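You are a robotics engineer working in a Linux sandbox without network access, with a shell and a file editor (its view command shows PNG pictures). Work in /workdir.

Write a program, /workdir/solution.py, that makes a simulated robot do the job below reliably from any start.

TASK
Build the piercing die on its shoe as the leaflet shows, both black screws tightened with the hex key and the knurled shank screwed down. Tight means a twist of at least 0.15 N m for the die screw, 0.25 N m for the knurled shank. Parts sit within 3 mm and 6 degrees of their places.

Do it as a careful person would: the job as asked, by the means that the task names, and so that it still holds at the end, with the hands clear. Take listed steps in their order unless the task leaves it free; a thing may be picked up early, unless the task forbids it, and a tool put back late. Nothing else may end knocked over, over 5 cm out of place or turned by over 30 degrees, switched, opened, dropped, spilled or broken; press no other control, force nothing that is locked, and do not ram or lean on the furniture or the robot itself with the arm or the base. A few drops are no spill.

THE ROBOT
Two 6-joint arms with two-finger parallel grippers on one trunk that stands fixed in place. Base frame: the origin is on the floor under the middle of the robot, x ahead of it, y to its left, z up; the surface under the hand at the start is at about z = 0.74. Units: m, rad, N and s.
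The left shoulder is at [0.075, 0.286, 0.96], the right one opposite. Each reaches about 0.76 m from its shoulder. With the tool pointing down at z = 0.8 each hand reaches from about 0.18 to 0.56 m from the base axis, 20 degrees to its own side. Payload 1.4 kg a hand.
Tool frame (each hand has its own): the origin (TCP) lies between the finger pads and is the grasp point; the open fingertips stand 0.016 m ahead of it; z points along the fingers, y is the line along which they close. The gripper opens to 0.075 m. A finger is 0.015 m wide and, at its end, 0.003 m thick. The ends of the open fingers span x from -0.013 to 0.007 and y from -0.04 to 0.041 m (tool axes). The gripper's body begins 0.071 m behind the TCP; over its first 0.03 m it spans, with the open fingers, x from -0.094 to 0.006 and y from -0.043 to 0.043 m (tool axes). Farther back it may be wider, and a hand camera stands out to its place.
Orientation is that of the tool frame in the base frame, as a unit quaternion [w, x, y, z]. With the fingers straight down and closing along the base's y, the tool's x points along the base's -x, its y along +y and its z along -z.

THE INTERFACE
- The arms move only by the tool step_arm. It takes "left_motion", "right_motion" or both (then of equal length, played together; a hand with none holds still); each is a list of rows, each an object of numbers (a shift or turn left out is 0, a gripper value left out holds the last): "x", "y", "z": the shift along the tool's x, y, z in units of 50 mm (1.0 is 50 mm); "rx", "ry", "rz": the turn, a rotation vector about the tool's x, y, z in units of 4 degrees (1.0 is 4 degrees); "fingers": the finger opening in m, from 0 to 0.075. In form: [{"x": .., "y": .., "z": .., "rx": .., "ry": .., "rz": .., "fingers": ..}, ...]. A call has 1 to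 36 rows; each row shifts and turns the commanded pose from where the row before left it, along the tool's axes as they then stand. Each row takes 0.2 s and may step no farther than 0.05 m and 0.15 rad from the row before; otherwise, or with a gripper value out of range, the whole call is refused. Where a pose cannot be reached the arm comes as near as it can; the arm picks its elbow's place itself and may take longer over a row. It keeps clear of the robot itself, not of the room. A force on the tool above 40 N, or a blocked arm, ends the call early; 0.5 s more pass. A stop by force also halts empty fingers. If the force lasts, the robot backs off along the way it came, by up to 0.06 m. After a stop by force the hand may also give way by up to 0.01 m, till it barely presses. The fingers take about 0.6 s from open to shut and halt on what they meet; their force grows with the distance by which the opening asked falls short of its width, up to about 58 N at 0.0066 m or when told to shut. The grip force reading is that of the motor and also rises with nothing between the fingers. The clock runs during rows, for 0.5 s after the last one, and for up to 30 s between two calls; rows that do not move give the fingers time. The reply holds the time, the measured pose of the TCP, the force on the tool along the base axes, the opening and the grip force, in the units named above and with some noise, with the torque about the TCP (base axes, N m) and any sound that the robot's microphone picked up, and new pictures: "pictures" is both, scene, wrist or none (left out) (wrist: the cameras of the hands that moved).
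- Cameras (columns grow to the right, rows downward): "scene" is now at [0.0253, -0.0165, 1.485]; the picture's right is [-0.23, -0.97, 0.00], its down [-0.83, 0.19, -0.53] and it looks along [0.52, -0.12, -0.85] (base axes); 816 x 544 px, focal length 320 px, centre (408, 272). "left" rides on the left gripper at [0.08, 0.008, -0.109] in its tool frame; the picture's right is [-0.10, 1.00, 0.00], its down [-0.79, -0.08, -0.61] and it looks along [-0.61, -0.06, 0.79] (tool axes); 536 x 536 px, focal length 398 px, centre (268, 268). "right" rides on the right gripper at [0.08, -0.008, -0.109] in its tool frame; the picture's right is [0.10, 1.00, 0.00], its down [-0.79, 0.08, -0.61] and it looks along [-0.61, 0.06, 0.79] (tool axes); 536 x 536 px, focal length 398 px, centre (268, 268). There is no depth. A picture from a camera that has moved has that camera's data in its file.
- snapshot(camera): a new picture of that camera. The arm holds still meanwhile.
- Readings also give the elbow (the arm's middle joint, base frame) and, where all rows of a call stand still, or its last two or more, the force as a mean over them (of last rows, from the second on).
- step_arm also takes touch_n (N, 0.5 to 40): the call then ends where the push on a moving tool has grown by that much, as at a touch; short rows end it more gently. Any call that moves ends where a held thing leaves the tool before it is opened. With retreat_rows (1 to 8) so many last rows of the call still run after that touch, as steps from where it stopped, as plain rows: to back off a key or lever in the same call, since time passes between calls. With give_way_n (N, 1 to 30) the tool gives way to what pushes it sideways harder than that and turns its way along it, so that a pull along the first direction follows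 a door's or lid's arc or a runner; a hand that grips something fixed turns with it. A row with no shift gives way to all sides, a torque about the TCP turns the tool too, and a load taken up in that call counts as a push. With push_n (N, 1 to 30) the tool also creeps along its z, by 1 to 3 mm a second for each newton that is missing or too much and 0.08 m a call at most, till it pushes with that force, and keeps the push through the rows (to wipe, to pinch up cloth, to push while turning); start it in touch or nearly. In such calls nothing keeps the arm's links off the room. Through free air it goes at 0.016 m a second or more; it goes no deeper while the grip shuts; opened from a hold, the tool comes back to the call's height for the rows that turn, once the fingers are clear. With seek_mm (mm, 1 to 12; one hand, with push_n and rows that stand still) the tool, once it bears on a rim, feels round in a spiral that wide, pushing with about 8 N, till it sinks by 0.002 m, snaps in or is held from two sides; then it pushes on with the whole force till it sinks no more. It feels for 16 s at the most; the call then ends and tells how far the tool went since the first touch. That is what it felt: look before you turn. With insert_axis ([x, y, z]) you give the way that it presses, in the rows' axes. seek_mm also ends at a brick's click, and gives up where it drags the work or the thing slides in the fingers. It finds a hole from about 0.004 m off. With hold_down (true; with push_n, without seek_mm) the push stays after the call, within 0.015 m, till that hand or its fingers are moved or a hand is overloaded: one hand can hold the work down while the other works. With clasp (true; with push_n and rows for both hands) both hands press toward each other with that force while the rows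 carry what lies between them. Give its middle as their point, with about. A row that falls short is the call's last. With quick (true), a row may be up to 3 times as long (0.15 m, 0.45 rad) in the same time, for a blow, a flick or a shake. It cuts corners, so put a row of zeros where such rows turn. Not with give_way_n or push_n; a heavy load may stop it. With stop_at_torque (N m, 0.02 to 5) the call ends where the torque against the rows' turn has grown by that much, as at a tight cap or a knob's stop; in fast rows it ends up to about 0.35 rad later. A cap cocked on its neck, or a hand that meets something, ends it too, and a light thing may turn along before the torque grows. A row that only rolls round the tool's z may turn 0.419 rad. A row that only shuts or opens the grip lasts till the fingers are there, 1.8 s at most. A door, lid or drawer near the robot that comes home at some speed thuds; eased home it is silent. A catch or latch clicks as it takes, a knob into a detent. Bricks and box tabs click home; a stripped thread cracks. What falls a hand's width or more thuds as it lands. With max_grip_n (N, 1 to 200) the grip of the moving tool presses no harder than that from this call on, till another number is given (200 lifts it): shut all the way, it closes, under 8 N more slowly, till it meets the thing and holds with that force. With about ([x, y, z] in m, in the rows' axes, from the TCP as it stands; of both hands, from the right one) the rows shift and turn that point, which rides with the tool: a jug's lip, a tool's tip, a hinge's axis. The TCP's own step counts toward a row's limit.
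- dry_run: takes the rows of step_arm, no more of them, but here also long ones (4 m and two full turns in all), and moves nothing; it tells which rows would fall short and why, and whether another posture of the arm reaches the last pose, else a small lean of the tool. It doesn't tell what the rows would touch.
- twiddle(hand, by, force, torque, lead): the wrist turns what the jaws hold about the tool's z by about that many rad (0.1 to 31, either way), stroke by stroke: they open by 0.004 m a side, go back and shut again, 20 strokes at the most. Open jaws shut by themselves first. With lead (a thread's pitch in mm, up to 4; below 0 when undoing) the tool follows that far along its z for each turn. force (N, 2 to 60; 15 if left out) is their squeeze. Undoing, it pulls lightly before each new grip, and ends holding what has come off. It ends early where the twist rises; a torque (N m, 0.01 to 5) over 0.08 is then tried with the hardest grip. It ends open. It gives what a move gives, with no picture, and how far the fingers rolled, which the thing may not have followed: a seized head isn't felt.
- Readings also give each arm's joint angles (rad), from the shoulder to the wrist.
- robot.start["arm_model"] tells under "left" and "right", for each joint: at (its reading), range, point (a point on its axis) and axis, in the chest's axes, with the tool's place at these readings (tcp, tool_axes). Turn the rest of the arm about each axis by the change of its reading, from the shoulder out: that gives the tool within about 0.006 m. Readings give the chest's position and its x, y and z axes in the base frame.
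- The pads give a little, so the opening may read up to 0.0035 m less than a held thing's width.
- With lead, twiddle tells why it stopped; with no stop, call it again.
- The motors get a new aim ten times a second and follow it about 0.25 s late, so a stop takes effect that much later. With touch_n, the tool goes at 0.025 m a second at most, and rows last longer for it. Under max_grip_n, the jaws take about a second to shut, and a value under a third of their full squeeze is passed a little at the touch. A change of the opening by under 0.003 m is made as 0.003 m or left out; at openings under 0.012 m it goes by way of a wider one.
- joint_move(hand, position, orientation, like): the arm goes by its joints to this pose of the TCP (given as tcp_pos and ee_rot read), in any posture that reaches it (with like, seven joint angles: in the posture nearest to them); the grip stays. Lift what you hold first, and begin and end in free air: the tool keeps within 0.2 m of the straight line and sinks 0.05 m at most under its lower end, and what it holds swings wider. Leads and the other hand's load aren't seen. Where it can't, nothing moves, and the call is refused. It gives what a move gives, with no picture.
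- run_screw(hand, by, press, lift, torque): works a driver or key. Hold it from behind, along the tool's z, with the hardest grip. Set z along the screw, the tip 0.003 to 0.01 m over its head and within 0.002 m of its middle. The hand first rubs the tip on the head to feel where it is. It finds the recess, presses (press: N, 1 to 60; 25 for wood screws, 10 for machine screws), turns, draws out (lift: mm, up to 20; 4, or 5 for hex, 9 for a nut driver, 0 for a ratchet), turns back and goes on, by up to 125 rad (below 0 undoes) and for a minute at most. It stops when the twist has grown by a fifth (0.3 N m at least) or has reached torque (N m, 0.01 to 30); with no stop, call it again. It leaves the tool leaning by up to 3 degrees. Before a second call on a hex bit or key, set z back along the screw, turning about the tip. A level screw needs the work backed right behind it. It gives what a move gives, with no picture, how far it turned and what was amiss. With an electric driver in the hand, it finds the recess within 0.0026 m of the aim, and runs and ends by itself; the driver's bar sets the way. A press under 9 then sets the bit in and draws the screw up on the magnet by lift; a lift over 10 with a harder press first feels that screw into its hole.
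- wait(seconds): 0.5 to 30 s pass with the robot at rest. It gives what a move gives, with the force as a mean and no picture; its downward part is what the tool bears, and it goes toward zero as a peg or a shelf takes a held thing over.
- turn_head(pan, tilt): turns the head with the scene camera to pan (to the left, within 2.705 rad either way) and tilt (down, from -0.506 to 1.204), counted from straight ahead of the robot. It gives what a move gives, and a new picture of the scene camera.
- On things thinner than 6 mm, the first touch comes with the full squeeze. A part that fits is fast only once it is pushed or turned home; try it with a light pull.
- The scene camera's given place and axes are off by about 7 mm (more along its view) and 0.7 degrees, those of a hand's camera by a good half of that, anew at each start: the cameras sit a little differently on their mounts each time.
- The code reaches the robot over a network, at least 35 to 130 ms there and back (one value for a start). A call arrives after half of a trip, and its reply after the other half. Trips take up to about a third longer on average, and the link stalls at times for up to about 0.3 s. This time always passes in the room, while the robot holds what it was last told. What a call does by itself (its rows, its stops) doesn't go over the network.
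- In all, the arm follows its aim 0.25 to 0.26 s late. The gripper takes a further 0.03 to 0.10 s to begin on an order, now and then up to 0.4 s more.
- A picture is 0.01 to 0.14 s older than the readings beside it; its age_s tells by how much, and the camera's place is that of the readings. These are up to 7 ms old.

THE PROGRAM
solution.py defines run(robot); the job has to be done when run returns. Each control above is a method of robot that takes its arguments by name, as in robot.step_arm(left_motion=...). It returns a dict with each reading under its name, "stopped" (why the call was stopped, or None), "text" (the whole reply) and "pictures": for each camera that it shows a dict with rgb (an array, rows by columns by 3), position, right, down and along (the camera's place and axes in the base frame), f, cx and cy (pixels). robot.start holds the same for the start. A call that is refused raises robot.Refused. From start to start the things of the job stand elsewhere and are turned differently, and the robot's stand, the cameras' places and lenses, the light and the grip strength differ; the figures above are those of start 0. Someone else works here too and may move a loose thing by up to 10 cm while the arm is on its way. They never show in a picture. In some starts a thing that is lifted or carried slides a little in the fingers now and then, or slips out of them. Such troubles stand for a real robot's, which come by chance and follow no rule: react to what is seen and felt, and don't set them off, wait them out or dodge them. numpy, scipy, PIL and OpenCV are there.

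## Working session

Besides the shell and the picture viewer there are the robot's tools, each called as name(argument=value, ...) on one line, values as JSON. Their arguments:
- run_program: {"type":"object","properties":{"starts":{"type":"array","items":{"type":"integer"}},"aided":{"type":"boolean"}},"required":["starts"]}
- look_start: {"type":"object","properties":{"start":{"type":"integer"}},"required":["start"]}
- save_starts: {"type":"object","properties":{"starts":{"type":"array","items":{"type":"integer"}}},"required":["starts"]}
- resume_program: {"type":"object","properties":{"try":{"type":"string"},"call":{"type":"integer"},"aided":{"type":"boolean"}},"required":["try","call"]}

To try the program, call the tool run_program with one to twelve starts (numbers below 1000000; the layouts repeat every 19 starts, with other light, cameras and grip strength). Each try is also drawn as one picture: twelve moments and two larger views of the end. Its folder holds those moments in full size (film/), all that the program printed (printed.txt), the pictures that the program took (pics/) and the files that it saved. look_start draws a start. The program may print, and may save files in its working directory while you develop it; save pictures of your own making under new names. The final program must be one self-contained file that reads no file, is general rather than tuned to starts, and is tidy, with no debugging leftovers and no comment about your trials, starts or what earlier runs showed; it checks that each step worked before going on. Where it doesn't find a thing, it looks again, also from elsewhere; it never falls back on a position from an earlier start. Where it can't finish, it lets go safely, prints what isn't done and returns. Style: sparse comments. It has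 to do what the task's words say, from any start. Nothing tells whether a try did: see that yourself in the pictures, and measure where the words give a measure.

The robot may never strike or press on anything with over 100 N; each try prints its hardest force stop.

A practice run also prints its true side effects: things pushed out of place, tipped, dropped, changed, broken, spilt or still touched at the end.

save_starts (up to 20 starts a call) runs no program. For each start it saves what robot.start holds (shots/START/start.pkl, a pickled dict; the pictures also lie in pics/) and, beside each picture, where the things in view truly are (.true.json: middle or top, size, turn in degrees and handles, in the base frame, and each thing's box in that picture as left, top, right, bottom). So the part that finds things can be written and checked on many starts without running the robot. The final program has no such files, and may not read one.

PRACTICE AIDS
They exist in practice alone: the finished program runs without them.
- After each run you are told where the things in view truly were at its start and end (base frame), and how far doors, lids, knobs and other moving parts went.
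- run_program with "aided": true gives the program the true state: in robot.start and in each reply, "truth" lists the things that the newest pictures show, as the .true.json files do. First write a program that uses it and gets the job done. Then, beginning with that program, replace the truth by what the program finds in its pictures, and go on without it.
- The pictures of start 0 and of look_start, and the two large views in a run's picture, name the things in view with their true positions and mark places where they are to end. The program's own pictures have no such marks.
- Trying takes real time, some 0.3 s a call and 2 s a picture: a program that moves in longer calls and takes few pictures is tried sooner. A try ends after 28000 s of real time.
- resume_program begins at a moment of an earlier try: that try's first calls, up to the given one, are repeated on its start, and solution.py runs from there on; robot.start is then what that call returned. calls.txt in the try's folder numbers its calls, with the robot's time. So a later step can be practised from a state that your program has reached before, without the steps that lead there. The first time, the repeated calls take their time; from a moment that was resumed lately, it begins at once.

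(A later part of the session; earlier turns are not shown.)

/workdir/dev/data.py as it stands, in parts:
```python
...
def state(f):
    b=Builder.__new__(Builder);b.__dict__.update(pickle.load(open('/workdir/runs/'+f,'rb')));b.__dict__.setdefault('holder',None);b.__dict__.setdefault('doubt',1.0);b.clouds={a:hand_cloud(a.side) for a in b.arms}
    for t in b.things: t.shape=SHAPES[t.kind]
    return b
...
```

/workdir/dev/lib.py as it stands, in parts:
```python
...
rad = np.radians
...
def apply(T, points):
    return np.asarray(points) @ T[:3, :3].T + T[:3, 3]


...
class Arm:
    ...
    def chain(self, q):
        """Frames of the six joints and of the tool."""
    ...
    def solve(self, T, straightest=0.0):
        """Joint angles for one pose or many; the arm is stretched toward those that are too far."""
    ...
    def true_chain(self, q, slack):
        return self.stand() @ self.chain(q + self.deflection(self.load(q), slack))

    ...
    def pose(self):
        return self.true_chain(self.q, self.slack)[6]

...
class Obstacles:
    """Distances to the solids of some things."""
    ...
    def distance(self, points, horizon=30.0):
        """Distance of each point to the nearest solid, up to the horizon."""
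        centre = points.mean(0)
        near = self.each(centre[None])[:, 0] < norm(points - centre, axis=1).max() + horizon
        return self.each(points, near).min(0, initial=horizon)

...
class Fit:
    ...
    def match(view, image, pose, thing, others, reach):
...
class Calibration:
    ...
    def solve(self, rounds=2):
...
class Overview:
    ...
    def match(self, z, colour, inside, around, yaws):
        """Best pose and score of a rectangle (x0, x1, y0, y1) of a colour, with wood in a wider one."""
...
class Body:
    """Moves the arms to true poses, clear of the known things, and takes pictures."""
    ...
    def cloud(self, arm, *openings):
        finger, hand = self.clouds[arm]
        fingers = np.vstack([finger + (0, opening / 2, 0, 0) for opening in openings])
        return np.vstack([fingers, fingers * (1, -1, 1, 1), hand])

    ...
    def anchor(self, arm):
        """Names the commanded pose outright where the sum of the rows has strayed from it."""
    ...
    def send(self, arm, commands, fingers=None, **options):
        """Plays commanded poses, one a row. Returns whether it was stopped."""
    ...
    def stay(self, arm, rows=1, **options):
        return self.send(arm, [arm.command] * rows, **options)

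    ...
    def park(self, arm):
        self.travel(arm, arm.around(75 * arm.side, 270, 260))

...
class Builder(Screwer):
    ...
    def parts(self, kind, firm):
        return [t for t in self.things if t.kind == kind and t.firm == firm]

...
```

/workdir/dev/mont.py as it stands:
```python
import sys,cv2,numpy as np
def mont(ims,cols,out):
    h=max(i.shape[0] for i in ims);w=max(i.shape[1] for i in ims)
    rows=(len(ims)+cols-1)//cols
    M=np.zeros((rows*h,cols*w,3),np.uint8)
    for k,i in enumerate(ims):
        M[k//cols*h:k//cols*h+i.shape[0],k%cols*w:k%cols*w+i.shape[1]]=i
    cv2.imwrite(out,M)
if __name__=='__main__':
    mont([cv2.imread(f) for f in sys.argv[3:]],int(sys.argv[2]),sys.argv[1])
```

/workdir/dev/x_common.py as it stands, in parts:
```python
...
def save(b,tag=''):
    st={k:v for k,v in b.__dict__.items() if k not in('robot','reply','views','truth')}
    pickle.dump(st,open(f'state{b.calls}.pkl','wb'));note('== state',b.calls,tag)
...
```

```bash
cd /workdir && cat src/m6_survey.py src/m0_geom.py; cat dev/x_common.py dev/x_f.py dev/x_h.py; cat dev/RESUME; cat dev/build.py
```

```text
# ---------------------------------------------------------------- getting to know the bench

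class Surveyor(Body):
    """Finds the things on the bench and keeps track of them."""

    @property
    def key(self):
        return next((t for t in self.things if t.kind == 'key'), None)

    def find_fixtures(self):
        for arm in self.arms:
            self.park(arm)
        for pan in (0, -0.35, 0.35, -0.7, 0.7):
            scene = View(self.take(self.robot.turn_head(pan=pan, tilt=1.0))['pictures']['scene'])
            found = [Overview(scene).find(kind) for kind in ('shoe', 'rack', 'key', 'leaflet')]
            if all(found):
                self.scene = scene
                self.shoe, self.rack, _, self.leaflet = found
                self.things += found
                return
        raise Trouble('the shoe, the rack, the key and the leaflet were not all found')

    def calibrate(self):
        fixtures = [self.shoe, self.rack]
        self.calibration = calibration = Calibration(self.arms, fixtures)
        obstacles = Obstacles(self.things)
        self.views = []
        for arm in self.arms:
            cloud, choices = self.cloud(arm, 75), []
            for thing in fixtures * 2000:
                T = self.aim(arm, apply(thing.pose, UP * 25), *self.random.uniform((230, -100, -30, -30), (520, 100, 45, 30)))
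                if T[0, 3] > 200 and arm.margin(T) > 0.1 and self.gap(cloud, T, obstacles, 60) > 25:
                    choices.append((T, thing, arm.joints_for(T), inverse(T @ arm.eye) @ thing.pose))
                    if len(choices) > 100:
                        break
            note(arm.name, 'choices', len(choices))  #dbg
            views, good = [], 0
            while choices and good < 9 and len(views) < 14:
                T, thing, _, _ = choices.pop(np.argmax([calibration.gain(arm, *c[1:], good) for c in choices]))
                if not self.visit(arm, T):
                    continue
                views.append(self.look(arm))
                LOG.append(('cal', arm.name, thing.kind, views[-1].rgb, arm.q, arm.slack, arm.width))  #dbg
                if calibration.add(views[-1], thing, self.others(thing)) is not None:
                    calibration.solve()
                    good += 1
            if len(views) > 3 and (tips := find_fingertips(views)) is not None:
                calibration.tips.append((views[0], tips))
            self.views += views
            self.park(arm)
        calibration.solve(3)
        for arm in self.arms: e = arm.error; note(arm.name, np.degrees(e[:11]), e[11:14], np.degrees(e[14:16]), e[17:20], np.degrees(e[20:]))  #dbg
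        note('resid', np.median(abs(np.array(calibration.residuals)), 0), [np.r_[t.pose[:2, 3], yaw_of(t.pose) * 57.3] for t in fixtures])  #dbg

    def map_bench(self):
        """Sets the scene picture right by the calibrated shoe and rack, and finds the rest of the fixed things."""
        overview = Overview(self.scene)
        seen, true = [], []
        for thing in (self.shoe, self.rack):
            pose = overview.find(thing.kind).pose
            pose = Fit([self.scene], thing, pose, sliding(thing, pose, 4, 0.04), (), (3, 2, 2)).pose
            corners = thing.shape.solids[0].section(thing.shape.solids[0].half[2])
            seen.append(self.scene.project(apply(pose, corners)))
            true.append(apply(thing.pose, corners))
        seen, true, first = np.vstack(seen), np.vstack(true), self.scene.pose
        spread = np.r_[[15] * 3, [0.03] * 3]

        def misses(x):
            self.scene.pose = first @ twist(x * spread)
            return np.r_[(self.scene.project(true) - seen).ravel() / 1.5, x]

        misses(least_squares(misses, np.zeros(6)).x)
        overview = Overview(self.scene)
        self.bench = overview.bench().astype(float)
        self.bench[self.bench[:, 0] > self.bench[:, 0].mean(), 0] -= 45  # posts stand on its back edge
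        for thing in (self.key, self.leaflet):
            thing.pose = (overview.find(thing.kind) or thing).pose
        self.key.pose = flat(*self.key.pose[:2, 3], yaw_of(self.shoe.pose), 6)
        self.stand = Thing('stand', shift(z=-6) @ self.key.pose)
        self.things.append(self.stand)

    def on_bench(self, points, inset):
        outline = self.bench.astype(np.float32)
        return np.array([cv2.pointPolygonTest(outline, (float(p[0]), float(p[1])), True) > inset for p in points])

    def sweep(self, points, times=1.5, arms=None):
        """Takes pictures till each point has been seen some times, from near and from different sides."""
        obstacles = Obstacles(self.others())
        choices, worth, rays = [], [], []
        for arm in arms or self.arms:
            cloud = self.cloud(arm, 75)
            for point in points[self.random.integers(len(points), size=min(500, 150 + 5 * len(points)))]:
                T = self.aim(arm, point, *self.random.uniform((200, -80, -25, -15), (440, 80, 35, 15)))
                if arm.margin(T) > 0.05 and self.gap(cloud, T, obstacles) > 15:
                    camera = T @ arm.eye
                    local = apply(inverse(camera), points)
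                    u, v = (local[:, :2] / np.maximum(local[:, 2:], 1) * 398).T
                    clear = (abs(u) < 235) & (v > -235) & ((v < -75) | (abs(u) < 70) & (v < 100))
                    clear &= ~obstacles.hidden(points, camera[:3, 3])
                    choices.append((arm, T))
                    rays.append(unit(camera[:3, 3] - points))
                    worth.append(clear * np.clip(4 * rays[-1][:, 2] - 1.6, 0, 1)
                                 * np.interp(norm(local, axis=1), (200, 380, 520), (1, 0.8, 0)))
        worth, rays = np.array(worth), np.array(rays)
        need, chosen = np.full(len(points), float(times)), []
        while choices and len(chosen) < 36:
            gains = (worth * np.minimum(need, 1)).sum(1)
            best = gains.argmax()
            if gains[best] < 0.1 + len(points) / 160:
                break
            chosen.append(choices[best])
            need = np.maximum(need - worth[best], 0)
            worth = worth * np.where(((rays * rays[best]).sum(2) > 0.94) & (worth[best] > 0.3), 0.15, 1)
            worth[best] = 0
        views = []
        for arm, T in sorted(chosen, key=lambda c: (c[0].side, c[0].solve(c[1])[0])):
            if self.visit(arm, T):
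                views.append(self.look(arm))
                LOG.append(('pic', arm.name, 'sweep', views[-1].rgb, arm.q, arm.slack, arm.width))  #dbg
        note('sweep', len(points), len(views), (need > 0.5).sum(), (need >= times).sum())  #dbg
        return views

    def locate_key(self):
        around = apply(self.stand.pose, [(x, y, z) for x, z in ((-35, 126), (35, 126), (-40, 20), (40, 20)) for y in (-20, 20)])
        views = self.sweep(around, 2.5)
        others = self.others(self.key, self.stand)
        evidence = [Evidence(view, self.bench, others) for view in views]
        for thing, span in ((self.key, 32), (self.stand, 16)):
            guess = Guess(thing.kind, thing.pose, evidence, others).search(span, rad(8))
            pose = guess.thing.pose
            fit = Fit(views, thing, pose, sliding(thing, pose, 3, 0.05, 1), others)
            note(thing.kind, guess.quality, guess.cover, fit.share, pose[:3, 3] - thing.pose[:3, 3], fit.pose[:3, 3], yaw_of(fit.pose) * 57.3)  #dbg
            self.stand.pose = flat(*fit.pose[:2, 3], yaw_of(self.shoe.pose))
            thing.pose = fit.pose
            others.append(thing)
        self.home = Thing('key', self.key.pose)
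        for view in views: shot(self, view, 'key', self.key, self.stand, half=200)  #dbg
        return views

    def locate_leaflet(self, views):
        face = LEAN @ shift(z=148.5) @ rot_y(-np.pi / 2)
        card = Thing('card', self.leaflet.pose @ shift(-5) @ face)
        fit = Fit(views, card, card.pose, sliding(card, card.pose, 6, 0.03, 1), self.others(self.leaflet), (10, 6, 4, 2, 2))
        note('leaflet', fit.share, fit.count, fit.moved)  #dbg
        self.leaflet.pose = (fit.pose if fit.share > 0.3 else card.pose) @ inverse(face)

    def fixed(self):
        return [t for t in self.things if t.firm or t.kind == 'key']

    def take_stock(self):
        views = self.locate_key() + self.sweep(self.bench_points())
        for view in self.views:
            view.update()
        self.locate_leaflet(self.views + views)
        self.identify(self.views + views, np.r_[self.bench.min(0), self.bench.max(0)], (None,))
        for _ in range(2):
            if self.missing():
                self.search(self.shoe.middle, np.inf, 0)
        self.headroom = 0.0

    def missing(self):
        return Counter(PARTS) - Counter(t.kind for t in self.things)

    def identify(self, views, box, supports):
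        evidence = [Evidence(view, self.bench, self.things) for view in views]
        self.things += [g.thing for g in recognise(self.missing(), evidence, self.things, box, supports)]

    def search(self, centre, radius, doubt):
        """Looks around a point for the missing parts, and for those that were thought to lie within doubt of it."""
        self.things = [t for t in self.things if t in self.fixed() or norm((t.middle - centre)[:2]) >= doubt]
        supports = [t for t in self.things if t.top and norm((t.middle - centre)[:2]) < radius + 100]
        points = np.vstack([self.bench_points(), *(apply(t.pose, t.shape.skin[-16:] * (0.7, 0.7, 0)) + UP * 35 for t in supports)])
        headroom, self.headroom = self.headroom, max(self.headroom, 75)
        views = self.sweep(points[norm((points - centre)[:, :2], axis=1) < radius + 30], 2.2)
        self.headroom = headroom
        box = np.r_[np.maximum(self.bench.min(0), centre[:2] - radius - 60), np.minimum(self.bench.max(0), centre[:2] + radius + 60)]
        self.identify(views, box, (None, *supports))

    def find_again(self, thing):
        self.things.remove(thing)
        for radius, doubt in ((130, 130), (300, 130), (np.inf, 0), (np.inf, np.inf)):
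            self.search(thing.middle, radius, doubt)
            if not self.missing():
                return

    def bench_points(self):
        """Places on the bench within reach and in front of the leaflet."""
        grid = np.mgrid[150:1000:30, -1100:1100:30, 15:16].reshape(3, -1).T.astype(float)
        reach = np.min([norm(grid[:, :2] - arm.base[:2], axis=1) for arm in self.arms], 0)
        return grid[self.on_bench(grid, 15) & (reach < 700) & (Obstacles(self.things).distance(grid) > 3)]
"""Builds the piercing die on its shoe.

Lengths are in mm. The world frame is the base frame with z = 0 on the bench top.
"""
from collections import Counter
from contextlib import suppress
from functools import cache
from itertools import product

import cv2
import numpy as np
from scipy.optimize import least_squares
from scipy.spatial.transform import Rotation
import pickle, time, os, sys  #dbg

cv2.setNumThreads(1)
rad = np.radians
norm = np.linalg.norm
BENCH = np.array([0, 0, 740.0])
UP = np.array([0, 0, 1.0])


class Trouble(Exception):
    """A step did not work out."""


class Lost(Exception):
    """A thing is no longer where it was thought to be."""

    def __init__(self, thing, how):
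        super().__init__(f'the {thing.kind} {how}')
        self.thing = thing


LOG = []  #dbg
def note(*a):  #dbg
    with open('notes.txt', 'a') as f:  #dbg
        print(*[np.round(x, 2) if isinstance(x, (float, np.ndarray, np.floating)) else x for x in a], file=f)  #dbg
np.set_printoptions(precision=2, suppress=True, linewidth=170)  #dbg


# ---------------------------------------------------------------- geometry

def shift(x=0.0, y=0.0, z=0.0):
    return np.array([[1, 0, 0, x], [0, 1, 0, y], [0, 0, 1, z], [0, 0, 0, 1.0]])


def rot_x(a):
    c, s = np.cos(a), np.sin(a)
    return np.array([[1, 0, 0, 0], [0, c, -s, 0], [0, s, c, 0], [0, 0, 0, 1]])


def rot_y(a):
    c, s = np.cos(a), np.sin(a)
    return np.array([[c, 0, s, 0], [0, 1, 0, 0], [-s, 0, c, 0], [0, 0, 0, 1]])


def rot_z(a):
    c, s = np.cos(a), np.sin(a)
    return np.array([[c, -s, 0, 0], [s, c, 0, 0], [0, 0, 1, 0], [0, 0, 0, 1]])


def frame(R, p):
    T = np.eye(4)
    T[:3, :3], T[:3, 3] = R, p
    return T


def inverse(T):
    return frame(T[:3, :3].T, -T[:3, 3] @ T[:3, :3])


def apply(T, points):
    return np.asarray(points) @ T[:3, :3].T + T[:3, 3]


def twist(x):
    """Pose from a shift and a rotation vector."""
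    return frame(cv2.Rodrigues(np.array(x[3:6], float))[0], x[:3])


def untwist(T):
    return np.r_[T[:3, 3], Rotation.from_matrix(T[:3, :3]).as_rotvec()]


def adjoint(T):
    A = np.zeros((6, 6))
    A[:3, :3] = A[3:, 3:] = T[:3, :3]
    A[:3, 3:] = np.cross(T[:3, 3], T[:3, :3], axisb=0, axisc=0)
    return A


def flat(x, y, yaw=0.0, z=0.0):
    return shift(x, y, z) @ rot_z(yaw)


def about(point, angle):
    """A turn about the upright line through a point."""
    return shift(*point) @ rot_z(angle) @ shift(*-point)


def yaw_of(T):
    return np.arctan2(T[1, 0], T[0, 0])


def wrap(a, period=2 * np.pi):
    return (a + period / 2) % period - period / 2


def unit(v):
    return v / np.maximum(norm(v, axis=-1, keepdims=True), 1e-9)


def blend(A, B, t):
    return A @ twist(untwist(inverse(A) @ B) * t)


DOWN = np.diag([-1.0, 1, -1, 1])


def pointing(heading, tilt):
    """Tool turned down, its fingers leaning by tilt toward heading, the camera on the other side."""
    return rot_z(heading) @ rot_y(-tilt) @ DOWN


import sys,types
_m=types.ModuleType('lib');_m.__dict__.update(globals());sys.modules['lib']=_m
for _c in list(globals().values()):
    if isinstance(_c,type) and _c.__module__=='<run_path>': _c.__module__='lib'
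KIND={'guide pillar':'pillar','dowel pin':'pin','die button':'button','die spring':'spring','punch':'punch','die screw':'screw','guide bush':'bush','punch plate':'plate','die block':'block','knurled shank':'shank','red hex key':'key','leaflet':'leaflet'}
def finish(b,extra=None):
    st={k:v for k,v in b.robot.start.items() if k!='pictures'}
    st['pictures']={k:{a:c for a,c in v.items() if a!='rgb'} for k,v in b.robot.start['pictures'].items()}
    pickle.dump(dict(start=st,log=LOG,err=[a.error for a in b.arms],things=[(t.kind,t.pose) for t in b.things],sight=[(s[0].name,s[1],s[2],s[3].kind,s[4],s[5]) for s in b.calibration.sightings],tips=[(v.arm.name,p) for v,p in b.calibration.tips],scene=(b.scene.rgb,b.scene.f,b.scene.pose),truth=getattr(b,'alltruth',None),extra=extra,bench=getattr(b,'bench',None)),open('log.pkl','wb'))
def gather(b,r):
    if not hasattr(b,'alltruth'): b.alltruth={}
    if r.get('truth'): b.truth=r['truth']
    for t in r.get('truth') or []: b.alltruth[(t['name'],tuple(np.round(t['centre'],2)))]=t
def snap(b,arm,tag=''):
    r=b.robot.snapshot(camera=arm.name);gather(b,r);v=View(r['pictures'][arm.name],arm)
    LOG.append(('pic',arm.name,tag,v.rgb,arm.q,arm.slack,arm.width));return v
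def shot(b,v,tag,*things,half=110):
    import copy
    b.shots=getattr(b,'shots',0)+1
    if not os.path.exists('shots'): os.mkdir('shots')
    im=np.clip((v.rgb[:,:,::-1]/255.)**.8*255,0,255).astype(np.uint8);s=360/half/2
    c=np.clip(v.project(things[0].middle).astype(int),half,536-half)
    im=cv2.resize(im[c[1]-half:c[1]+half,c[0]-half:c[0]+half],(360,360),interpolation=cv2.INTER_CUBIC)
    for t,col in zip(things,[(0,255,0),(0,255,255),(255,0,255),(255,255,0)]):
        P=edge_points(v,t,t.pose,[o for o in b.things if o is not t and o.kind!=t.kind or norm(o.middle-t.middle)>20])[0]
        for p in v.project(apply(t.pose,P)): cv2.circle(im,tuple(np.round(((p-c+half+.5)*s-.5)*8).astype(int).tolist()),6,col,-1,cv2.LINE_AA,3)
    cv2.putText(im,f'{b.calls} {tag} {things[0].kind}',(3,14),0,.5,(255,255,255),1,cv2.LINE_AA)
    cv2.imwrite(f'shots/{b.calls:04d}_{b.shots:03d}_{tag}.png',im)
    pickle.dump(dict(view=v,tag=tag,things=things,all=b.things,held=b.held,grip=b.grip,bench=b.bench),open(f'shots/{b.calls:04d}_{b.shots:03d}_{tag}.pkl','wb'))
def save(b,tag=''):
    st={k:v for k,v in b.__dict__.items() if k not in('robot','reply','views','truth')}
    pickle.dump(st,open(f'state{b.calls}.pkl','wb'));note('== state',b.calls,tag)
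Stance.skew=0.0
def restore(cls,robot,f):
    b=cls.__new__(cls);b.__dict__.update(pickle.load(open('/workdir/runs/'+f,'rb')));b.robot=robot;b.views=[];b.__dict__.setdefault('holder',None);b.__dict__.setdefault('doubt',1.0);b.clouds={a:hand_cloud(a.side) for a in b.arms}
    for t in b.things: t.shape=SHAPES[t.kind]
    for a in b.arms: a.__dict__.setdefault("astray",np.zeros(3))
    return b
def bye(b):
    for a in b.arms: b.park(a)
    b.robot.turn_head(pan=2.6,tilt=-0.4)


def tr(b,*names):
    return [(t['name'][:9],np.array(t['centre'])*1e3-BENCH,t['yaw'],t['tilt']) for t in getattr(b,'truth',[]) if any(n in t['name'] for n in names)]
def watch(b,arm,point,dist=170,tilt=(10,45)):
    obstacles=Obstacles(b.others());cloud=b.cloud(arm,75);best=None
    for _ in range(400):
        x=b.random.uniform((dist,-60,tilt[0],-10),(dist+120,60,tilt[1],10));T=b.aim(arm,point,*x)
        if arm.margin(T)>.05 and b.gap(cloud,T,obstacles)>15 and not Obstacles(b.others(b.key)).hidden(point[None],(T@arm.eye)[:3,3])[0]:
            c=x[0]+abs(x[1])
            if best is None or c<best[0]: best=(c,T)
    return best[1]

def run(robot):
    R=open('/workdir/dev/RESUME').read().strip()
    if R: b=restore(Builder,robot,R)
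    else: b=Builder(robot)
    t0=time.time()
    try:
        b.build()
    except (Trouble,Lost) as e:
        print('GAVE UP',e,b.jobs[0][0]);note('GAVE UP',e);save(b)
    b.withdraw()
    b.robot.turn_head(pan=2.6,tilt=-0.4)
    print('calls',b.calls,'real',round(time.time()-t0),'cpu',round(time.process_time()),'MB',__import__('resource').getrusage(0).ru_maxrss//1000)


def run(robot):
    b=restore(Builder,robot,'053_start12/state1875.pkl')
    take=b.take
    def logged(r):
        take(r);a=b.arms[1]
        note(b.calls,'q',np.degrees(a.q).round(1),'cmd',np.degrees(a.solve(a.command)).round(1),'lag',(a.reading-a.command)[:3,3],'F',a.force,a.torque,a.width)
        return r
    b.take=logged
    send=b.send
    def slow(arm,commands,fingers=None,**o):
        if arm.name=='left': return send(arm,commands,fingers,**o)
        for i in range(0,len(commands),4):
            if send(arm,commands[i:i+4],fingers,**o): return True
        r=robot.snapshot(camera='scene');r=robot.snapshot(camera='right');gather(b,r);note(b.tr('plate','pillar','shank','leaf'))
        if b.calls>1905: raise Trouble('enough')
        return False
    b.send=slow
    shank=b.parts('shank',True)[0];seat=b.seat(STEPS[-1],(0,0));seat.pose=shift(z=-5.2)@seat.pose
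    try: b.screw_down(shank,seat)
    except Trouble as e: print(e)
    b.robot.turn_head(pan=2.6,tilt=-0.4)
import sys,glob,re,os
os.chdir('/workdir')
final='final' in sys.argv
main=[a for a in sys.argv[1:] if a!='final']
files=sorted(f for f in glob.glob('src/m*.py') if not (main and 'main' in f))+main
s=''.join(open(f).read() for f in files)
if final:
    s=''.join(l for l in s.splitlines(True) if '#dbg' not in l)
    s=re.sub(r'\n{4,}','\n\n\n',s)
open('solution.py','w').write(s)
open('dev/lib.py','w').write(''.join(open(f).read() for f in sorted(glob.glob('src/m*.py'))))
compile(s,'solution.py','exec')
```

```bash
cd /workdir && ls runs/054_start12/pics | tail -40; cut -c1-260 runs/054_start12/notes.txt | head -80
```

```text
1948_left.json
1948_left.png
1960_scene.json
1960_scene.png
1961_right.json
1961_right.png
1967_scene.json
1967_scene.png
1968_right.json
1968_right.png
1975_scene.json
1975_scene.png
stroke right 168 5.05 (1.5, 0, 11) tilt 16.0
1876 q [ 44.2  23.5 113.3 -17.  -52.9 -32. ] cmd [ 44.2  23.5 113.4 -17.3 -53.  -32. ] lag [-0.09  0.18 -0.66] F [ 0.7  0.5 -0.2] [ 0.03 -0.03  0.  ] 34.2
1877 q [ 47.4  -1.1 111.2  13.5 -54.3 -33.5] cmd [ 47.3  -0.9 110.6  14.2 -54.3 -33.3] lag [-0.71  0.15 -1.79] F [ 0.  -1.  -2.2] [ 0.06 -0.03 -0.02] 58.2
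1878 q [ 44.9   7.3  99.6  26.5 -42.  -12.5] cmd [ 44.8   7.4  99.8  26.5 -41.9 -12. ] lag [0.31 0.65 2.  ] F [0.3 0.9 1. ] [ 0.03 -0.02 -0.07] 58.2
1879 q [ 42.3  16.9  88.1  38.  -28.8  10.3] cmd [ 42.1  17.1  87.9  38.7 -28.5  10.5] lag [0.7  1.87 2.23] F [-0.3 -0.1  0.4] [ 0.01 -0.04 -0.02] 58.2
1880 q [ 38.6  27.8  74.2  51.5 -13.7  35. ] cmd [ 38.5  27.9  74.3  51.7 -13.6  35.1] lag [0.74 0.6  1.84] F [-2.  -1.5 -1.4] [ 0.03 -0.03 -0.07] 58.2
1881 q [33.7 40.6 56.9 66.7  2.2 62.1] cmd [33.7 40.9 56.6 67.1  2.5 62.2] lag [ 0.84 -0.47  1.23] F [-6.9 -3.7 -1.9] [ 0.02 -0.02 -0.04] 58.2
1882 q [30.1 51.7 40.4 79.2 12.  79. ] cmd [30.1 51.6 40.6 79.3 12.3 79.3] lag [ 1.17 -0.57 -0.03] F [-5.7 -3.3 -2.1] [-0.03 -0.07 -0.03] 58.2
1883 q [27.8 57.7 23.8 73.9 15.  79.4] cmd [28.  60.9 25.8 88.  17.7 89.2] lag [55.32 19.16 52.  ] F [-27.  -15.3  11.9] [ 0.65 -1.27  0.12] 60.2
  STOP right stopped in row 3 (right hand): the force on the tool passed its limit at 48 N (the readings are from after the stop); the commanded pose is now the measured one [] [-27.  -15.3  11.9] 60.2
1884 q [27.8 59.9 27.1 72.7 16.1 84.2] cmd [27.8 57.7 23.8 73.9 15.  79.4] lag [ -1.9   2.  -36.7] F [ 3.   0.6 -2.5] [-0.02  0.02 -0.01] 58.2
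1885 q [27.8 55.4 39.1 69.5 16.5 88.7] cmd [27.8 52.5 37.6 69.6 16.1 84.2] lag [ -2.48  -0.84 -34.06] F [7.5 3.1 1. ] [-0.04  0.05 -0.06] 58.2
[('illar', array([508.,  -2.,  60.]), -130.0, 0), ('illar', array([ 508., -118.,   60.]), 178.0, 0), ('plate', array([508., -60.,  84.]), 89.0, 0), ('shank', array([508., -60., 124.]), 158.0, 0)]
1886 q [27.7 56.1 38.8 70.5 17.2 93.9] cmd [27.8 53.3 36.8 73.9 16.6 88.7] lag [  8.08   5.23 -31.96] F [ 3.2  2.3 -2.1] [ 0.05 -0.07 -0.09] 58.0
1887 q [27.6 53.1 41.8 80.  17.2 94.5] cmd [27.9 51.2 39.1 85.3 17.7 89.3] lag [ 16.21   4.32 -26.25] F [-8.3 -3.7 -3.1] [ 0.25 -0.41  0.02] 58.2
1888 q [27.6 60.5 29.2 73.9 15.5 84.7] cmd [28.  60.9 25.8 88.  17.7 89.2] lag [45.32 13.06 -3.7 ] F [-20.7  -9.5   2.8] [ 0.46 -1.13  0.06] 72.0
  STOP right stopped in row 2 (right hand): the force on the tool passed its limit at 48 N (the readings are from after the stop); the commanded pose is now the measured one [] [-20.7  -9.5   2.8] 72.0
1889 q [27.6 61.7 30.8 74.6 14.7 79.8] cmd [27.6 60.5 29.2 73.9 15.5 84.7] lag [-10.6  -7.7 -20.8] F [-29.9 -14.3  -6.9] [ 1.12 -2.22  0.42] 63.0
1890 q [27.7 55.2 42.1 72.4 14.5 79.1] cmd [27.7 54.5 41.  71.6 14.7 79.8] lag [ -7.79  -3.99 -11.96] F [-6.7 -3.  -1. ] [ 0.   -0.05 -0.03] 63.4
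[('illar', array([509.,  -1.,  60.]), -124.0, 1), ('illar', array([ 509., -118.,   60.]), 176.0, 1), ('plate', array([509., -59.,  84.]), 90.0, 0), ('shank', array([509., -59., 124.]), 149.0, 0)]
1891 q [27.6 59.8 27.4 74.7 14.5 76.5] cmd [27.7 58.9 27.7 83.7 14.8 80. ] lag [31.73 14.97  0.68] F [-30.1 -13.9   0.7] [ 1.34 -2.55  0.31] 60.2
1892 q [28.  57.8 32.9 77.4 16.8 87. ] cmd [27.9 55.7 33.9 85.9 17.7 89.2] lag [32.6  15.04 -8.73] F [-17.8  -9.1  -6.9] [ 0.93 -1.72  0.1 ] 59.2
1893 q [27.5 73.7 13.8 82.9 19.7 62.9] cmd [28.  60.9 25.8 88.  17.7 89.2] lag [ 17.52  16.56 -56.2 ] F [ -5.6 -10.   23.2] [ 0.27 -0.56  0.06] 61.8
  STOP right stopped in row 1 (right hand): the force on the tool passed its limit at 119 N (the readings are from after the stop); the commanded pose is now the measured one [] [ -5.6 -10.   23.2] 61.8
1894 q [27.6 71.4 17.5 81.1 19.8 63.3] cmd [27.5 73.7 13.8 82.9 19.7 62.9] lag [-0.7  0.8  3.5] F [-1.9 -0.9 -3. ] [ 0.02  0.1  -0.04] 61.6
1895 q [27.5 69.6 17.6 86.1 19.9 63.9] cmd [27.5 59.9 36.9 73.3 19.8 63.3] lag [-2.76 -1.26 -0.54] F [-1.6 -0.4 -4.1] [-0.02  0.05  0.02] 61.6
  STOP right stopped in row 2 (right hand): the arm was blocked; the commanded pose is now the measured one [] [-1.6 -0.4 -4.1] 61.6
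1896 q [27.5 69.2 18.6 85.6 19.9 63.9] cmd [27.5 69.6 17.6 86.1 19.9 63.9] lag [-0.1 -0.1 -0.1] F [-2.7 -0.9 -3.4] [-0.01  0.07  0.02] 61.6
```

```bash
cd /workdir && python -c "
from PIL import Image
a=Image.open('runs/054_start12/pics/1960_scene.png').crop((250,50,650,400)).resize((800,700),Image.BICUBIC)
b=Image.open('runs/054_start12/pics/1961_right.png').resize((700,700))
c=Image.open('runs/054_start12/pics/1975_scene.png').crop((250,50,650,400)).resize((800,700),Image.BICUBIC)
d=Image.open('runs/054_start12/pics/1968_right.png').resize((700,700))
im=Image.new('RGB',(1500,1400));im.paste(a,(0,0));im.paste(b,(800,0));im.paste(c,(0,700));im.paste(d,(800,700));im.save('dev/v/a.png')"
```

```text
Traceback (most recent call last):
  File "<string>", line 7, in <module>
    im=Image.new('RGB',(1500,1400));im.paste(a,(0,0));im.paste(b,(800,0));im.paste(c,(0,700));im.paste(d,(800,700));im.save('dev/v/a.png')
                                                                                                                    ~~~~~~~^^^^^^^^^^^^^^^
FileNotFoundError: [Errno 2] No such file or directory: 'dev/v/a.png'
```

View /workdir/dev/v/a.png

```text
The path /workdir/dev/v/a.png does not exist. Please provide a valid path.
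```

```bash
cd /workdir && ls; ls -d v dev/v 2>/dev/null; python -c "
from PIL import Image
a=Image.open('runs/054_start12/pics/1960_scene.png').crop((250,50,650,400)).resize((800,700),Image.BICUBIC)
b=Image.open('runs/054_start12/pics/1961_right.png').resize((700,700))
c=Image.open('runs/054_start12/pics/1975_scene.png').crop((250,50,650,400)).resize((800,700),Image.BICUBIC)
d=Image.open('runs/054_start12/pics/1968_right.png').resize((700,700))
im=Image.new('RGB',(1500,1400));im.paste(a,(0,0));im.paste(b,(800,0));im.paste(c,(0,700));im.paste(d,(800,700));im.save('v/a.png')"
```

```text
dev
pics
runs
shots
solution.py
src
start0
v
v
```

View /workdir/v/a.png

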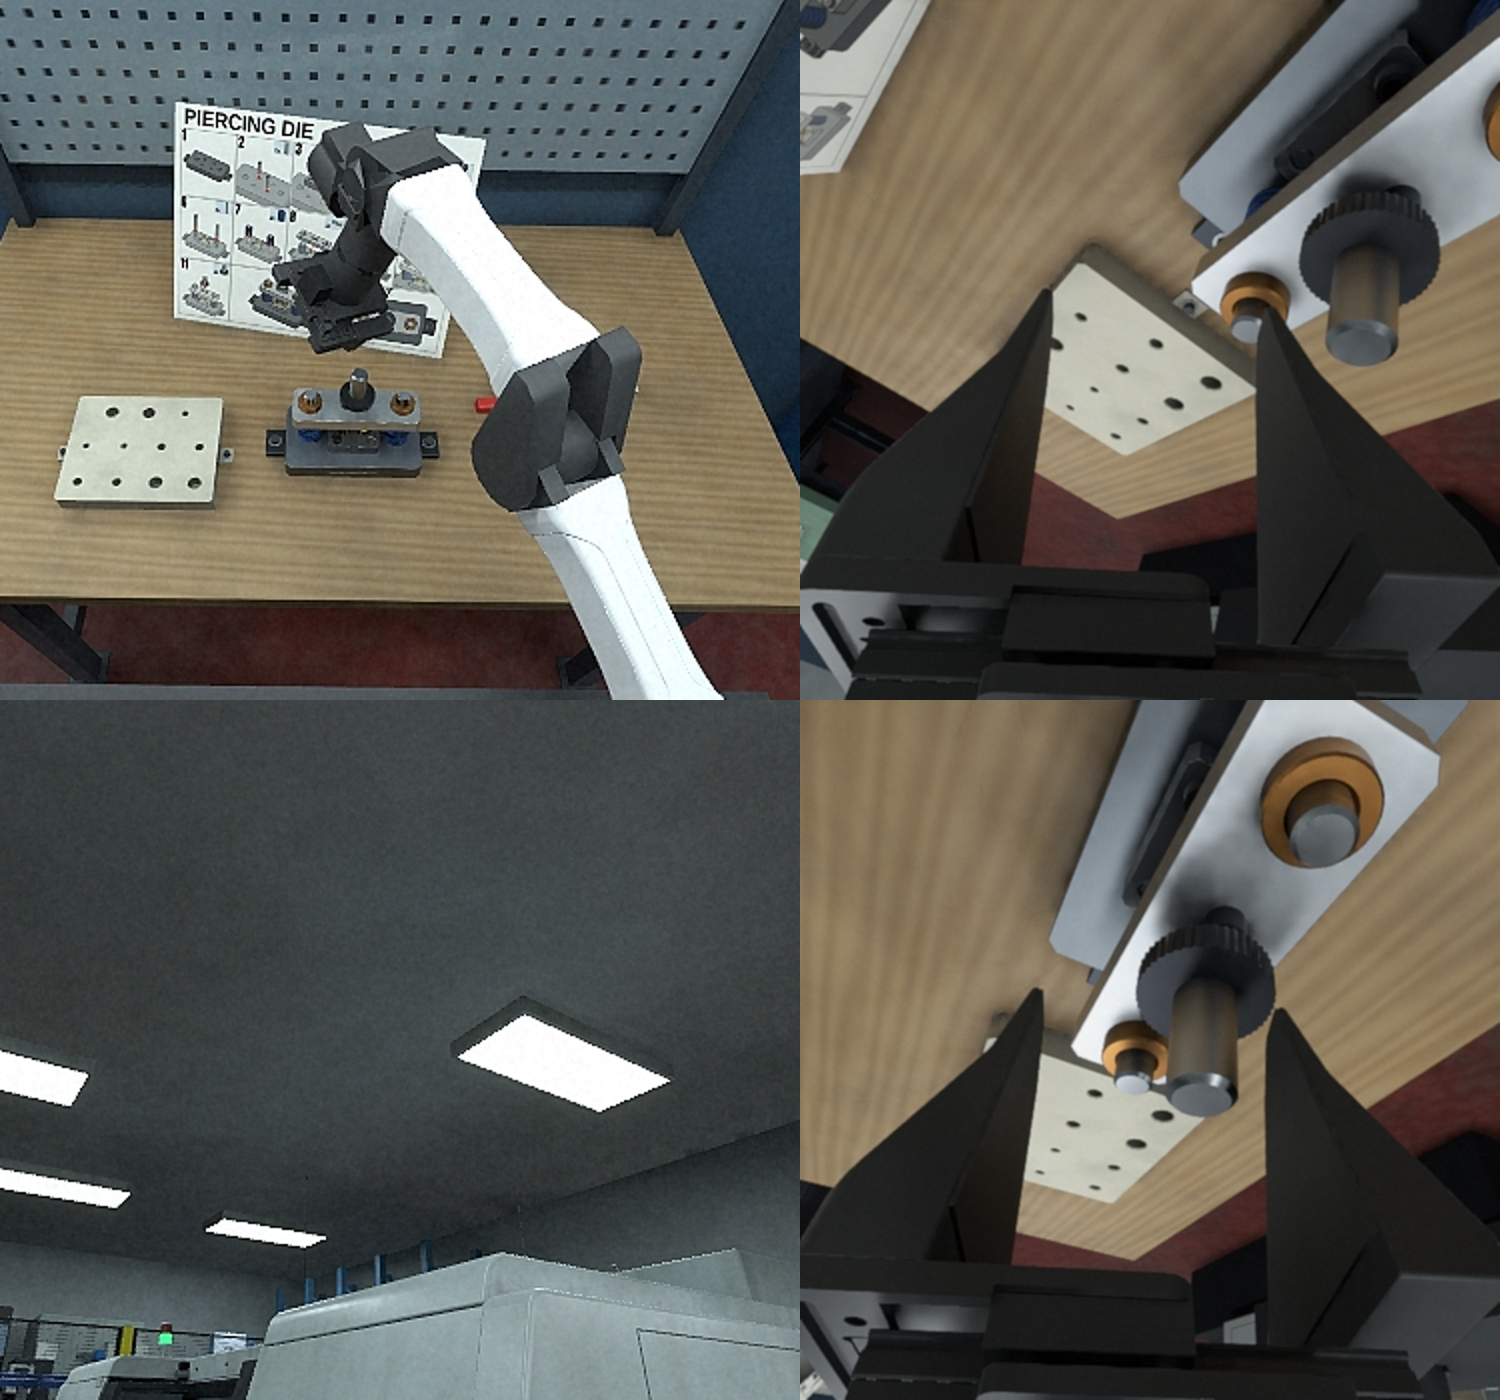

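```bash
cd /workdir/dev && cat e7.py; cat > e8.py <<'E'
from data import *
import re
b=state('053_start12/state1875.pkl');a=b.arms[1]
sh=b.parts('shank',True)[0];print(sh.pose[:3,3],sh.shape.height,[ (t.kind,t.pose[:3,3].round()) for t in b.things if t.kind in('leaflet','key','stand')])
for l in open('../runs/054_start12/notes.txt'):
    m=re.match(r'(\d+) q \[(.*?)\] cmd \[(.*?)\]',l)
    if m:
        q,c=[np.radians(np.array(x.split(),float)) for x in m.groups()[1:]]
        F=a.true_chain(q,0);T=F[6];C=a.true_chain(c,0)[6]
        cl=b.cloud(a,58);P=apply(T,cl[:,:3])
        d=[( (Obstacles([t]).distance(P,200)-cl[:,3]).min().round(),t.kind) for t in b.things]
        print(m.group(1),T[:3,3].round(),'cmd',C[:3,3].round(),'wrist',F[3,:3,3].round(),'elbow',F[2,:3,3].round(),sorted(d)[:2])
E
OMP_NUM_THREADS=1 python e8.py; grep -n "^19[3-7]" ../runs/054_start12/calls.txt | cut -c1-200 | sed -n 18,50p
```

```text
from data import *
import lib
lib.note=lambda *a:print(*a)
b=state('053_start12/state1875.pkl');shank=b.parts('shank',True)[0];seat=b.seat(STEPS[-1],(0,0));seat.pose=shift(z=-5.2)@seat.pose
strokes = [Stroke(b, shank, shift(z=3) @ seat.pose, arm, hold, 58, range(168, 40, -18)) for arm, hold in product(b.arms, holds('shank')) if hold.width == 44 and hold.pinch[2] in (8, 11) and hold.pose[2, 2] < -0.3]
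stroke = min(strokes, key=lambda s: s.cost + s.hold.cost + 3 * s.hold.pose[2, 2]);arm=stroke.arm
tool=shift(z=-3) @ stroke.start @ stroke.hold.pose;goal=shift(z=55)@tool
print(arm.pose[:3,3],goal[:3,3],arm.q,arm.width,b.arms[0].q,b.arms[0].pose[:3,3])
P,sp=b.path(arm,arm.pose,goal,58);ob=Obstacles(b.others());cl=b.cloud(arm,58)
for T,s in zip(P,sp): print(T[:3,3].round(),np.degrees(arm.joints_for(T)).round(),round(arm.margin(T),2),round(b.gap(cl,T,ob,99)),round(apart(arm.skeleton(T),b.arms[0].skeleton(b.arms[0].pose))))
[503.34 -79.06  92.5 ] 63.0 [('key', array([ 595., -464.,    3.])), ('leaflet', array([699., -18.,   2.])), ('stand', array([ 594., -464.,   -1.]))]
1876 [494. -76. 181.] cmd [494. -76. 181.] wrist [314. -73. 320.] elbow [ 155. -214.  457.] [(np.float64(23.0), 'shank'), (np.float64(57.0), 'pillar')]
1877 [ 423. -112.  307.] cmd [ 424. -112.  308.] wrist [ 249. -109.  453.] elbow [  72. -287.  480.] [(np.float64(138.0), 'trunk'), (np.float64(146.0), 'shank')]
1878 [ 434. -104.  286.] cmd [ 433. -105.  284.] wrist [286. -90. 465.] elbow [ 101. -261.  477.] [(np.float64(116.0), 'shank'), (np.float64(150.0), 'block')]
1879 [446. -96. 260.] cmd [446. -98. 258.] wrist [329. -73. 463.] elbow [ 136. -235.  468.] [(np.float64(91.0), 'shank'), (np.float64(136.0), 'pillar')]
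1880 [462. -90. 233.] cmd [462. -92. 231.] wrist [380. -63. 457.] elbow [ 177. -213.  449.] [(np.float64(70.0), 'shank'), (np.float64(112.0), 'pillar')]
1881 [482. -87. 204.] cmd [482. -86. 202.] wrist [440. -67. 444.] elbow [ 226. -198.  415.] [(np.float64(36.0), 'shank'), (np.float64(85.0), 'pillar')]
1882 [496. -84. 185.] cmd [495. -84. 185.] wrist [482. -77. 430.] elbow [ 264. -192.  378.] [(np.float64(18.0), 'shank'), (np.float64(65.0), 'pillar')]
1883 [562. -64. 218.] cmd [506. -81. 172.] wrist [492. -93. 452.] elbow [ 282. -194.  355.] [(np.float64(44.0), 'shank'), (np.float64(91.0), 'pillar')]
1884 [561. -62. 182.] cmd [562. -64. 218.] wrist [504. -87. 420.] elbow [ 287. -192.  347.] [(np.float64(22.0), 'shank'), (np.float64(60.0), 'punch')]
1885 [544. -69. 164.] cmd [547. -69. 197.] wrist [501. -89. 406.] elbow [ 277. -196.  364.] [(np.float64(0.0), 'shank'), (np.float64(40.0), 'punch')]
1886 [544. -68. 159.] cmd [535. -72. 191.] wrist [503. -89. 401.] elbow [ 279. -196.  362.] [(np.float64(-1.0), 'shank'), (np.float64(35.0), 'punch')]
1887 [501. -89. 167.] cmd [485. -92. 194.] wrist [497. -93. 413.] elbow [ 272. -200.  373.] [(np.float64(13.0), 'shank'), (np.float64(45.0), 'pillar')]
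1888 [552. -70. 165.] cmd [506. -81. 172.] wrist [509. -87. 406.] elbow [ 288. -192.  344.] [(np.float64(6.0), 'shank'), (np.float64(43.0), 'punch')]
1889 [541. -78. 145.] cmd [552. -70. 165.] wrist [514. -85. 389.] elbow [ 291. -191.  339.] [(np.float64(-8.0), 'shank'), (np.float64(22.0), 'punch')]
1890 [520. -88. 149.] cmd [527. -83. 160.] wrist [503. -89. 394.] elbow [ 277. -197.  365.] [(np.float64(5.0), 'shank'), (np.float64(27.0), 'punch')]
1891 [550. -74. 178.] cmd [517. -88. 180.] wrist [505. -89. 420.] elbow [ 287. -193.  347.] [(np.float64(9.0), 'shank'), (np.float64(54.0), 'punch')]
1892 [529. -73. 168.] cmd [496. -87. 180.] wrist [503. -86. 413.] elbow [ 282. -193.  355.] [(np.float64(-6.0), 'shank'), (np.float64(44.0), 'punch')]
1893 [524. -67. 114.] cmd [506. -81. 172.] wrist [528. -79. 359.] elbow [ 310. -183.  288.] [(np.float64(-5.0), 'shank'), (np.float64(2.0), 'punch')]
1894 [524. -66. 118.] cmd [524. -67. 114.] wrist [527. -79. 364.] elbow [ 307. -184.  298.] [(np.float64(-5.0), 'shank'), (np.float64(2.0), 'punch')]
1895 [508. -74. 134.] cmd [511. -73. 133.] wrist [523. -82. 379.] elbow [ 305. -185.  306.] [(np.float64(4.0), 'shank'), (np.float64(21.0), 'plate')]
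1896 [508. -75. 133.] cmd [508. -74. 134.] wrist [523. -82. 378.] elbow [ 304. -185.  308.] [(np.float64(4.0), 'shank'), (np.float64(20.0), 'plate')]
```

```bash
cd /workdir && head -3 runs/054_start12/calls.txt | cut -c1-200; tail -32 runs/054_start12/calls.txt | cut -c1-160; cat > dev/x_i.py <<'E'


def run(robot):
    b=Body(robot);a=b.arms[1]
    def log(tag):
        r=b.reply
        print(tag,'t',r['time_s'],'q',np.degrees(a.q).round(1),'cmd',np.degrees(a.solve(a.command)).round(1),'lag',(a.reading-a.command)[:3,3].round(1),'F',a.force,a.torque,round(a.width,1),r['stopped'],[(k,r[k]) for k in r if 'reach' in k])
    def go(q,n,tag):
        q0=a.solve(a.command);q=rad(q)
        s=b.send(a,[a.chain(q0+(q-q0)*i/n)[6] for i in range(1,n+1)],58);log(tag);return s
    b.park(b.arms[0])
    for tag,end in (('pitch',[28,51,40,88,17.7,89]),('elbow',[28,58,25.8,75,17.7,89]),('elbow0',[28,58,25.8,75,0,0]),('both',[28,60.9,25.8,88,17.7,89.2]),('both85',[28,60.9,25.8,85,17.7,89.2]),('both0',[28,60.9,25.8,88,0,0])):
        go([30,35,60,65,0,end[5]*.7],24,'to');b.anchor(a)
        go([30,49,42,74,end[4]*.7,end[5]*.9],8,'near')
        go(end,4,tag)
        b.stay(a,3);log('stay')
    go([30,35,60,65,0,0],20,'to')
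    robot.turn_head(pan=2.6,tilt=-0.4)
E
python dev/build.py dev/x_common.py dev/x_i.py
```

```text
1 3.4 s step_arm
2 6.0 s step_arm
3 7.2 s turn_head
1870 2573.3 s step_arm
1871 2573.4 s snapshot
1872 2579.5 s step_arm
1873 2580.3 s joint_move
1874 2581.1 s step_arm
1875 2581.2 s snapshot
1876 2585.5 s step_arm
1877 2587.6 s step_arm
1878 2589.0 s step_arm
1879 2590.5 s step_arm
1880 2591.9 s step_arm
1881 2593.3 s step_arm
1882 2594.7 s step_arm
1883 2596.3 s step_arm
1884 2598.0 s wait
1885 2599.2 s step_arm
1886 2599.3 s snapshot
1887 2599.4 s snapshot
1888 2600.8 s step_arm
1889 2602.2 s step_arm
1890 2603.7 s step_arm
1891 2604.6 s wait
1892 2606.3 s step_arm
1893 2606.4 s snapshot
1894 2606.5 s snapshot
1895 2607.9 s step_arm
1896 2609.3 s step_arm
1897 2611.2 s step_arm
1898 2612.3 s wait
1899 2613.8 s step_arm
1900 2614.9 s wait
1901 2617.8 s turn_head
```

run_program(starts=[12], aided=true)

```text
start 12: the program ran to its end; ended at 74 s after 29 calls; force stops 0; side effects: none; picture: runs/055_start12/film.png
truly, at the start (base frame, m): guide pillar middle [0.543, 0.27, 0.801], turned -90.0 degrees; dowel pin middle [0.369, 0.284, 0.757], turned 172.0 degrees; die button middle [0.412, 0.364, 0.752], turned 144.0 degrees; guide bush middle [0.677, -0.346, 0.753], turned 128.0 degrees; punch middle [0.627, 0.233, 0.764], turned -68.0 degrees; guide pillar middle [0.543, 0.22, 0.801], turned -90.0 degrees; dowel pin middle [0.614, 0.283, 0.757], turned 108.0 degrees; die button middle [0.371, -0.137, 0.752], turned 150.0 degrees; die spring middle [0.392, -0.313, 0.765], turned -86.0 degrees; punch middle [0.352, -0.037, 0.764], turned -54.0 degrees; die block middle [0.453, -0.449, 0.748], turned 5.0 degrees; punch plate middle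 [0.502, -0.255, 0.749], turned 0.0 degrees; die screw middle [0.336, 0.058, 0.745], turned 155.0 degrees; die screw middle [0.633, 0.038, 0.745], turned -33.0 degrees; knurled shank middle [0.61, -0.05, 0.759], turned 85.0 degrees; red hex key middle [0.618, -0.44, 0.805], turned -90.0 degrees
truly, at the end (base frame, m): guide pillar middle [0.543, 0.27, 0.801], turned -90.0 degrees; dowel pin middle [0.369, 0.284, 0.757], turned 172.0 degrees; guide pillar middle [0.543, 0.22, 0.801], turned -90.0 degrees; dowel pin middle [0.614, 0.283, 0.757], turned 108.0 degrees; die button middle [0.371, -0.137, 0.752], turned 150.0 degrees; punch middle [0.352, -0.037, 0.764], turned -54.0 degrees; punch plate middle [0.502, -0.255, 0.749], turned 0.0 degrees; die screw middle [0.336, 0.058, 0.745], turned 155.0 degrees; die screw middle [0.633, 0.038, 0.745], turned -33.0 degrees; knurled shank middle [0.61, -0.05, 0.759], turned 85.0 degrees; leaflet middle [0.798, -0.009, 0.873], turned -101.0 degrees
. -0.] lag [-1.1 -1.1 -1.1] F [4.6 2.4 1.9] [0.01 0.03 0.02] 58.0 None []
near t 31.6 q [30.  49.1 41.8 74.   0.1  0.2] cmd [30. 49. 42. 74. -0.  0.] lag [0.7 0.4 0.1] F [-6.3 -2.5 -2.1] [0.05 0.01 0.02] 58.0 None []
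elbow0 t 33.0 q [28.1 58.  25.3 74.7 -0.   0.1] cmd [28.  58.  25.8 75.   0.   0. ] lag [1.8 1.8 2.8] F [-5.7 -2.5 -0.9] [ 0.03 -0.06 -0.02] 58.0 None []
stay t 34.2 q [28.  57.4 26.8 72.8  0.   0.2] cmd [28.  58.  25.8 75.   0.   0. ] lag [5.6 3.3 1.8] F [-6.6 -2.  -2. ] [ 0.09 -0.17 -0.03] 58.0 None []
to t 39.6 q [29.8 35.2 59.9 65.4  0.3 62.3] cmd [30.  35.  60.  65.   0.  62.4] lag [-1.  -1.5 -1.8] F [5.4 2.9 2. ] [ 0.    0.03 -0.02] 58.0 None []
near t 43.0 q [29.9 49.  41.6 74.  12.3 80. ] cmd [30.  49.  42.  74.  12.4 80.3] lag [ 1.2 -0.3  1.7] F [4.4 2.2 2.3] [-0.01 -0.01 -0.04] 58.0 None []
both t 44.5 q [28.  58.8 29.3 74.6 17.4 88.8] cmd [28.  60.9 25.8 88.  17.7 89.2] lag [41.9 21.3 12.3] F [-10.3  -3.8  -5.3] [ 0.56 -1.07 -0.03] 58.0 None []
stay t 45.6 q [28.  59.4 28.4 74.9 17.4 88.7] cmd [28.  60.9 25.8 88.  17.7 89.2] lag [42.7 21.9 11.3] F [-11.   -4.7  -5.8] [ 0.62 -1.13 -0.05] 58.0 None []
to t 51.1 q [30.  35.7 59.2 65.8  0.2 62.6] cmd [30.  35.  60.  65.   0.  62.4] lag [-0.6  0.3 -2.5] F [5.5 2.6 1.6] [0.   0.   0.06] 58.0 None []
near t 54.1 q [30.  48.6 42.1 73.7 12.1 80. ] cmd [30.  49.  42.  74.  12.4 80.3] lag [ 1.1 -0.7  2.9] F [-3.  -1.8 -0.8] [-0.03 -0.04 -0.05] 58.0 None []
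both85 t 55.5 q [28.  59.2 28.1 74.4 17.5 89. ] cmd [28.  60.9 25.8 85.  17.7 89.2] lag [34.3 17.5 14.5] F [-8.1 -2.7 -2.1] [ 0.4  -0.82 -0.05] 58.0 None []
stay t 56.7 q [27.9 60.  27.4 74.6 17.6 89. ] cmd [28.  60.9 25.8 85.  17.7 89.2] lag [34.9 17.7  9.8] F [-8.8 -3.3 -4. ] [ 0.44 -0.88 -0.06] 58.0 None []
to t 62.1 q [29.9 35.2 59.9 65.2  0.5  0.2] cmd [30. 35. 60. 65.  0. -0.] lag [-0.5  0.1 -1.5] F [6.  2.9 2.1] [0.01 0.07 0.06] 58.0 None []
near t 64.3 q [29.8 48.3 43.4 72.9  0.2  0.3] cmd [30. 49. 42. 74. -0.  0.] lag [ 1.  -0.9 -0. ] F [-1.1 -1.  -0.5] [-0.01 -0.02 -0.03] 58.0 None []
both0 t 65.8 q [28.  59.8 27.6 74.8  0.1  0.2] cmd [28.  60.9 25.8 88.  -0.   0. ] lag [45.2 24.3  1.9] F [-8.1 -3.7 -4.4] [ 0.64 -1.18 -0.04] 58.0 None []
stay t 67.0 q [28.  60.1 27.5 74.4  0.2  0.2] cmd [28.  60.9 25.8 88.  -0.   0. ] lag [46.9 25.2  0.2] F [-8.5 -5.4 -4.8] [ 0.67 -1.19 -0.02] 58.0 None []
to t 71.6 q [29.9 35.  60.5 64.8 -0.  -0.1] cmd [30. 35. 60. 65.  0. -0.] lag [-0.3 -1.3 -2.5] F [5.6 1.9 0.9] [-0.06  0.01  0.  ] 58.0 None []
```

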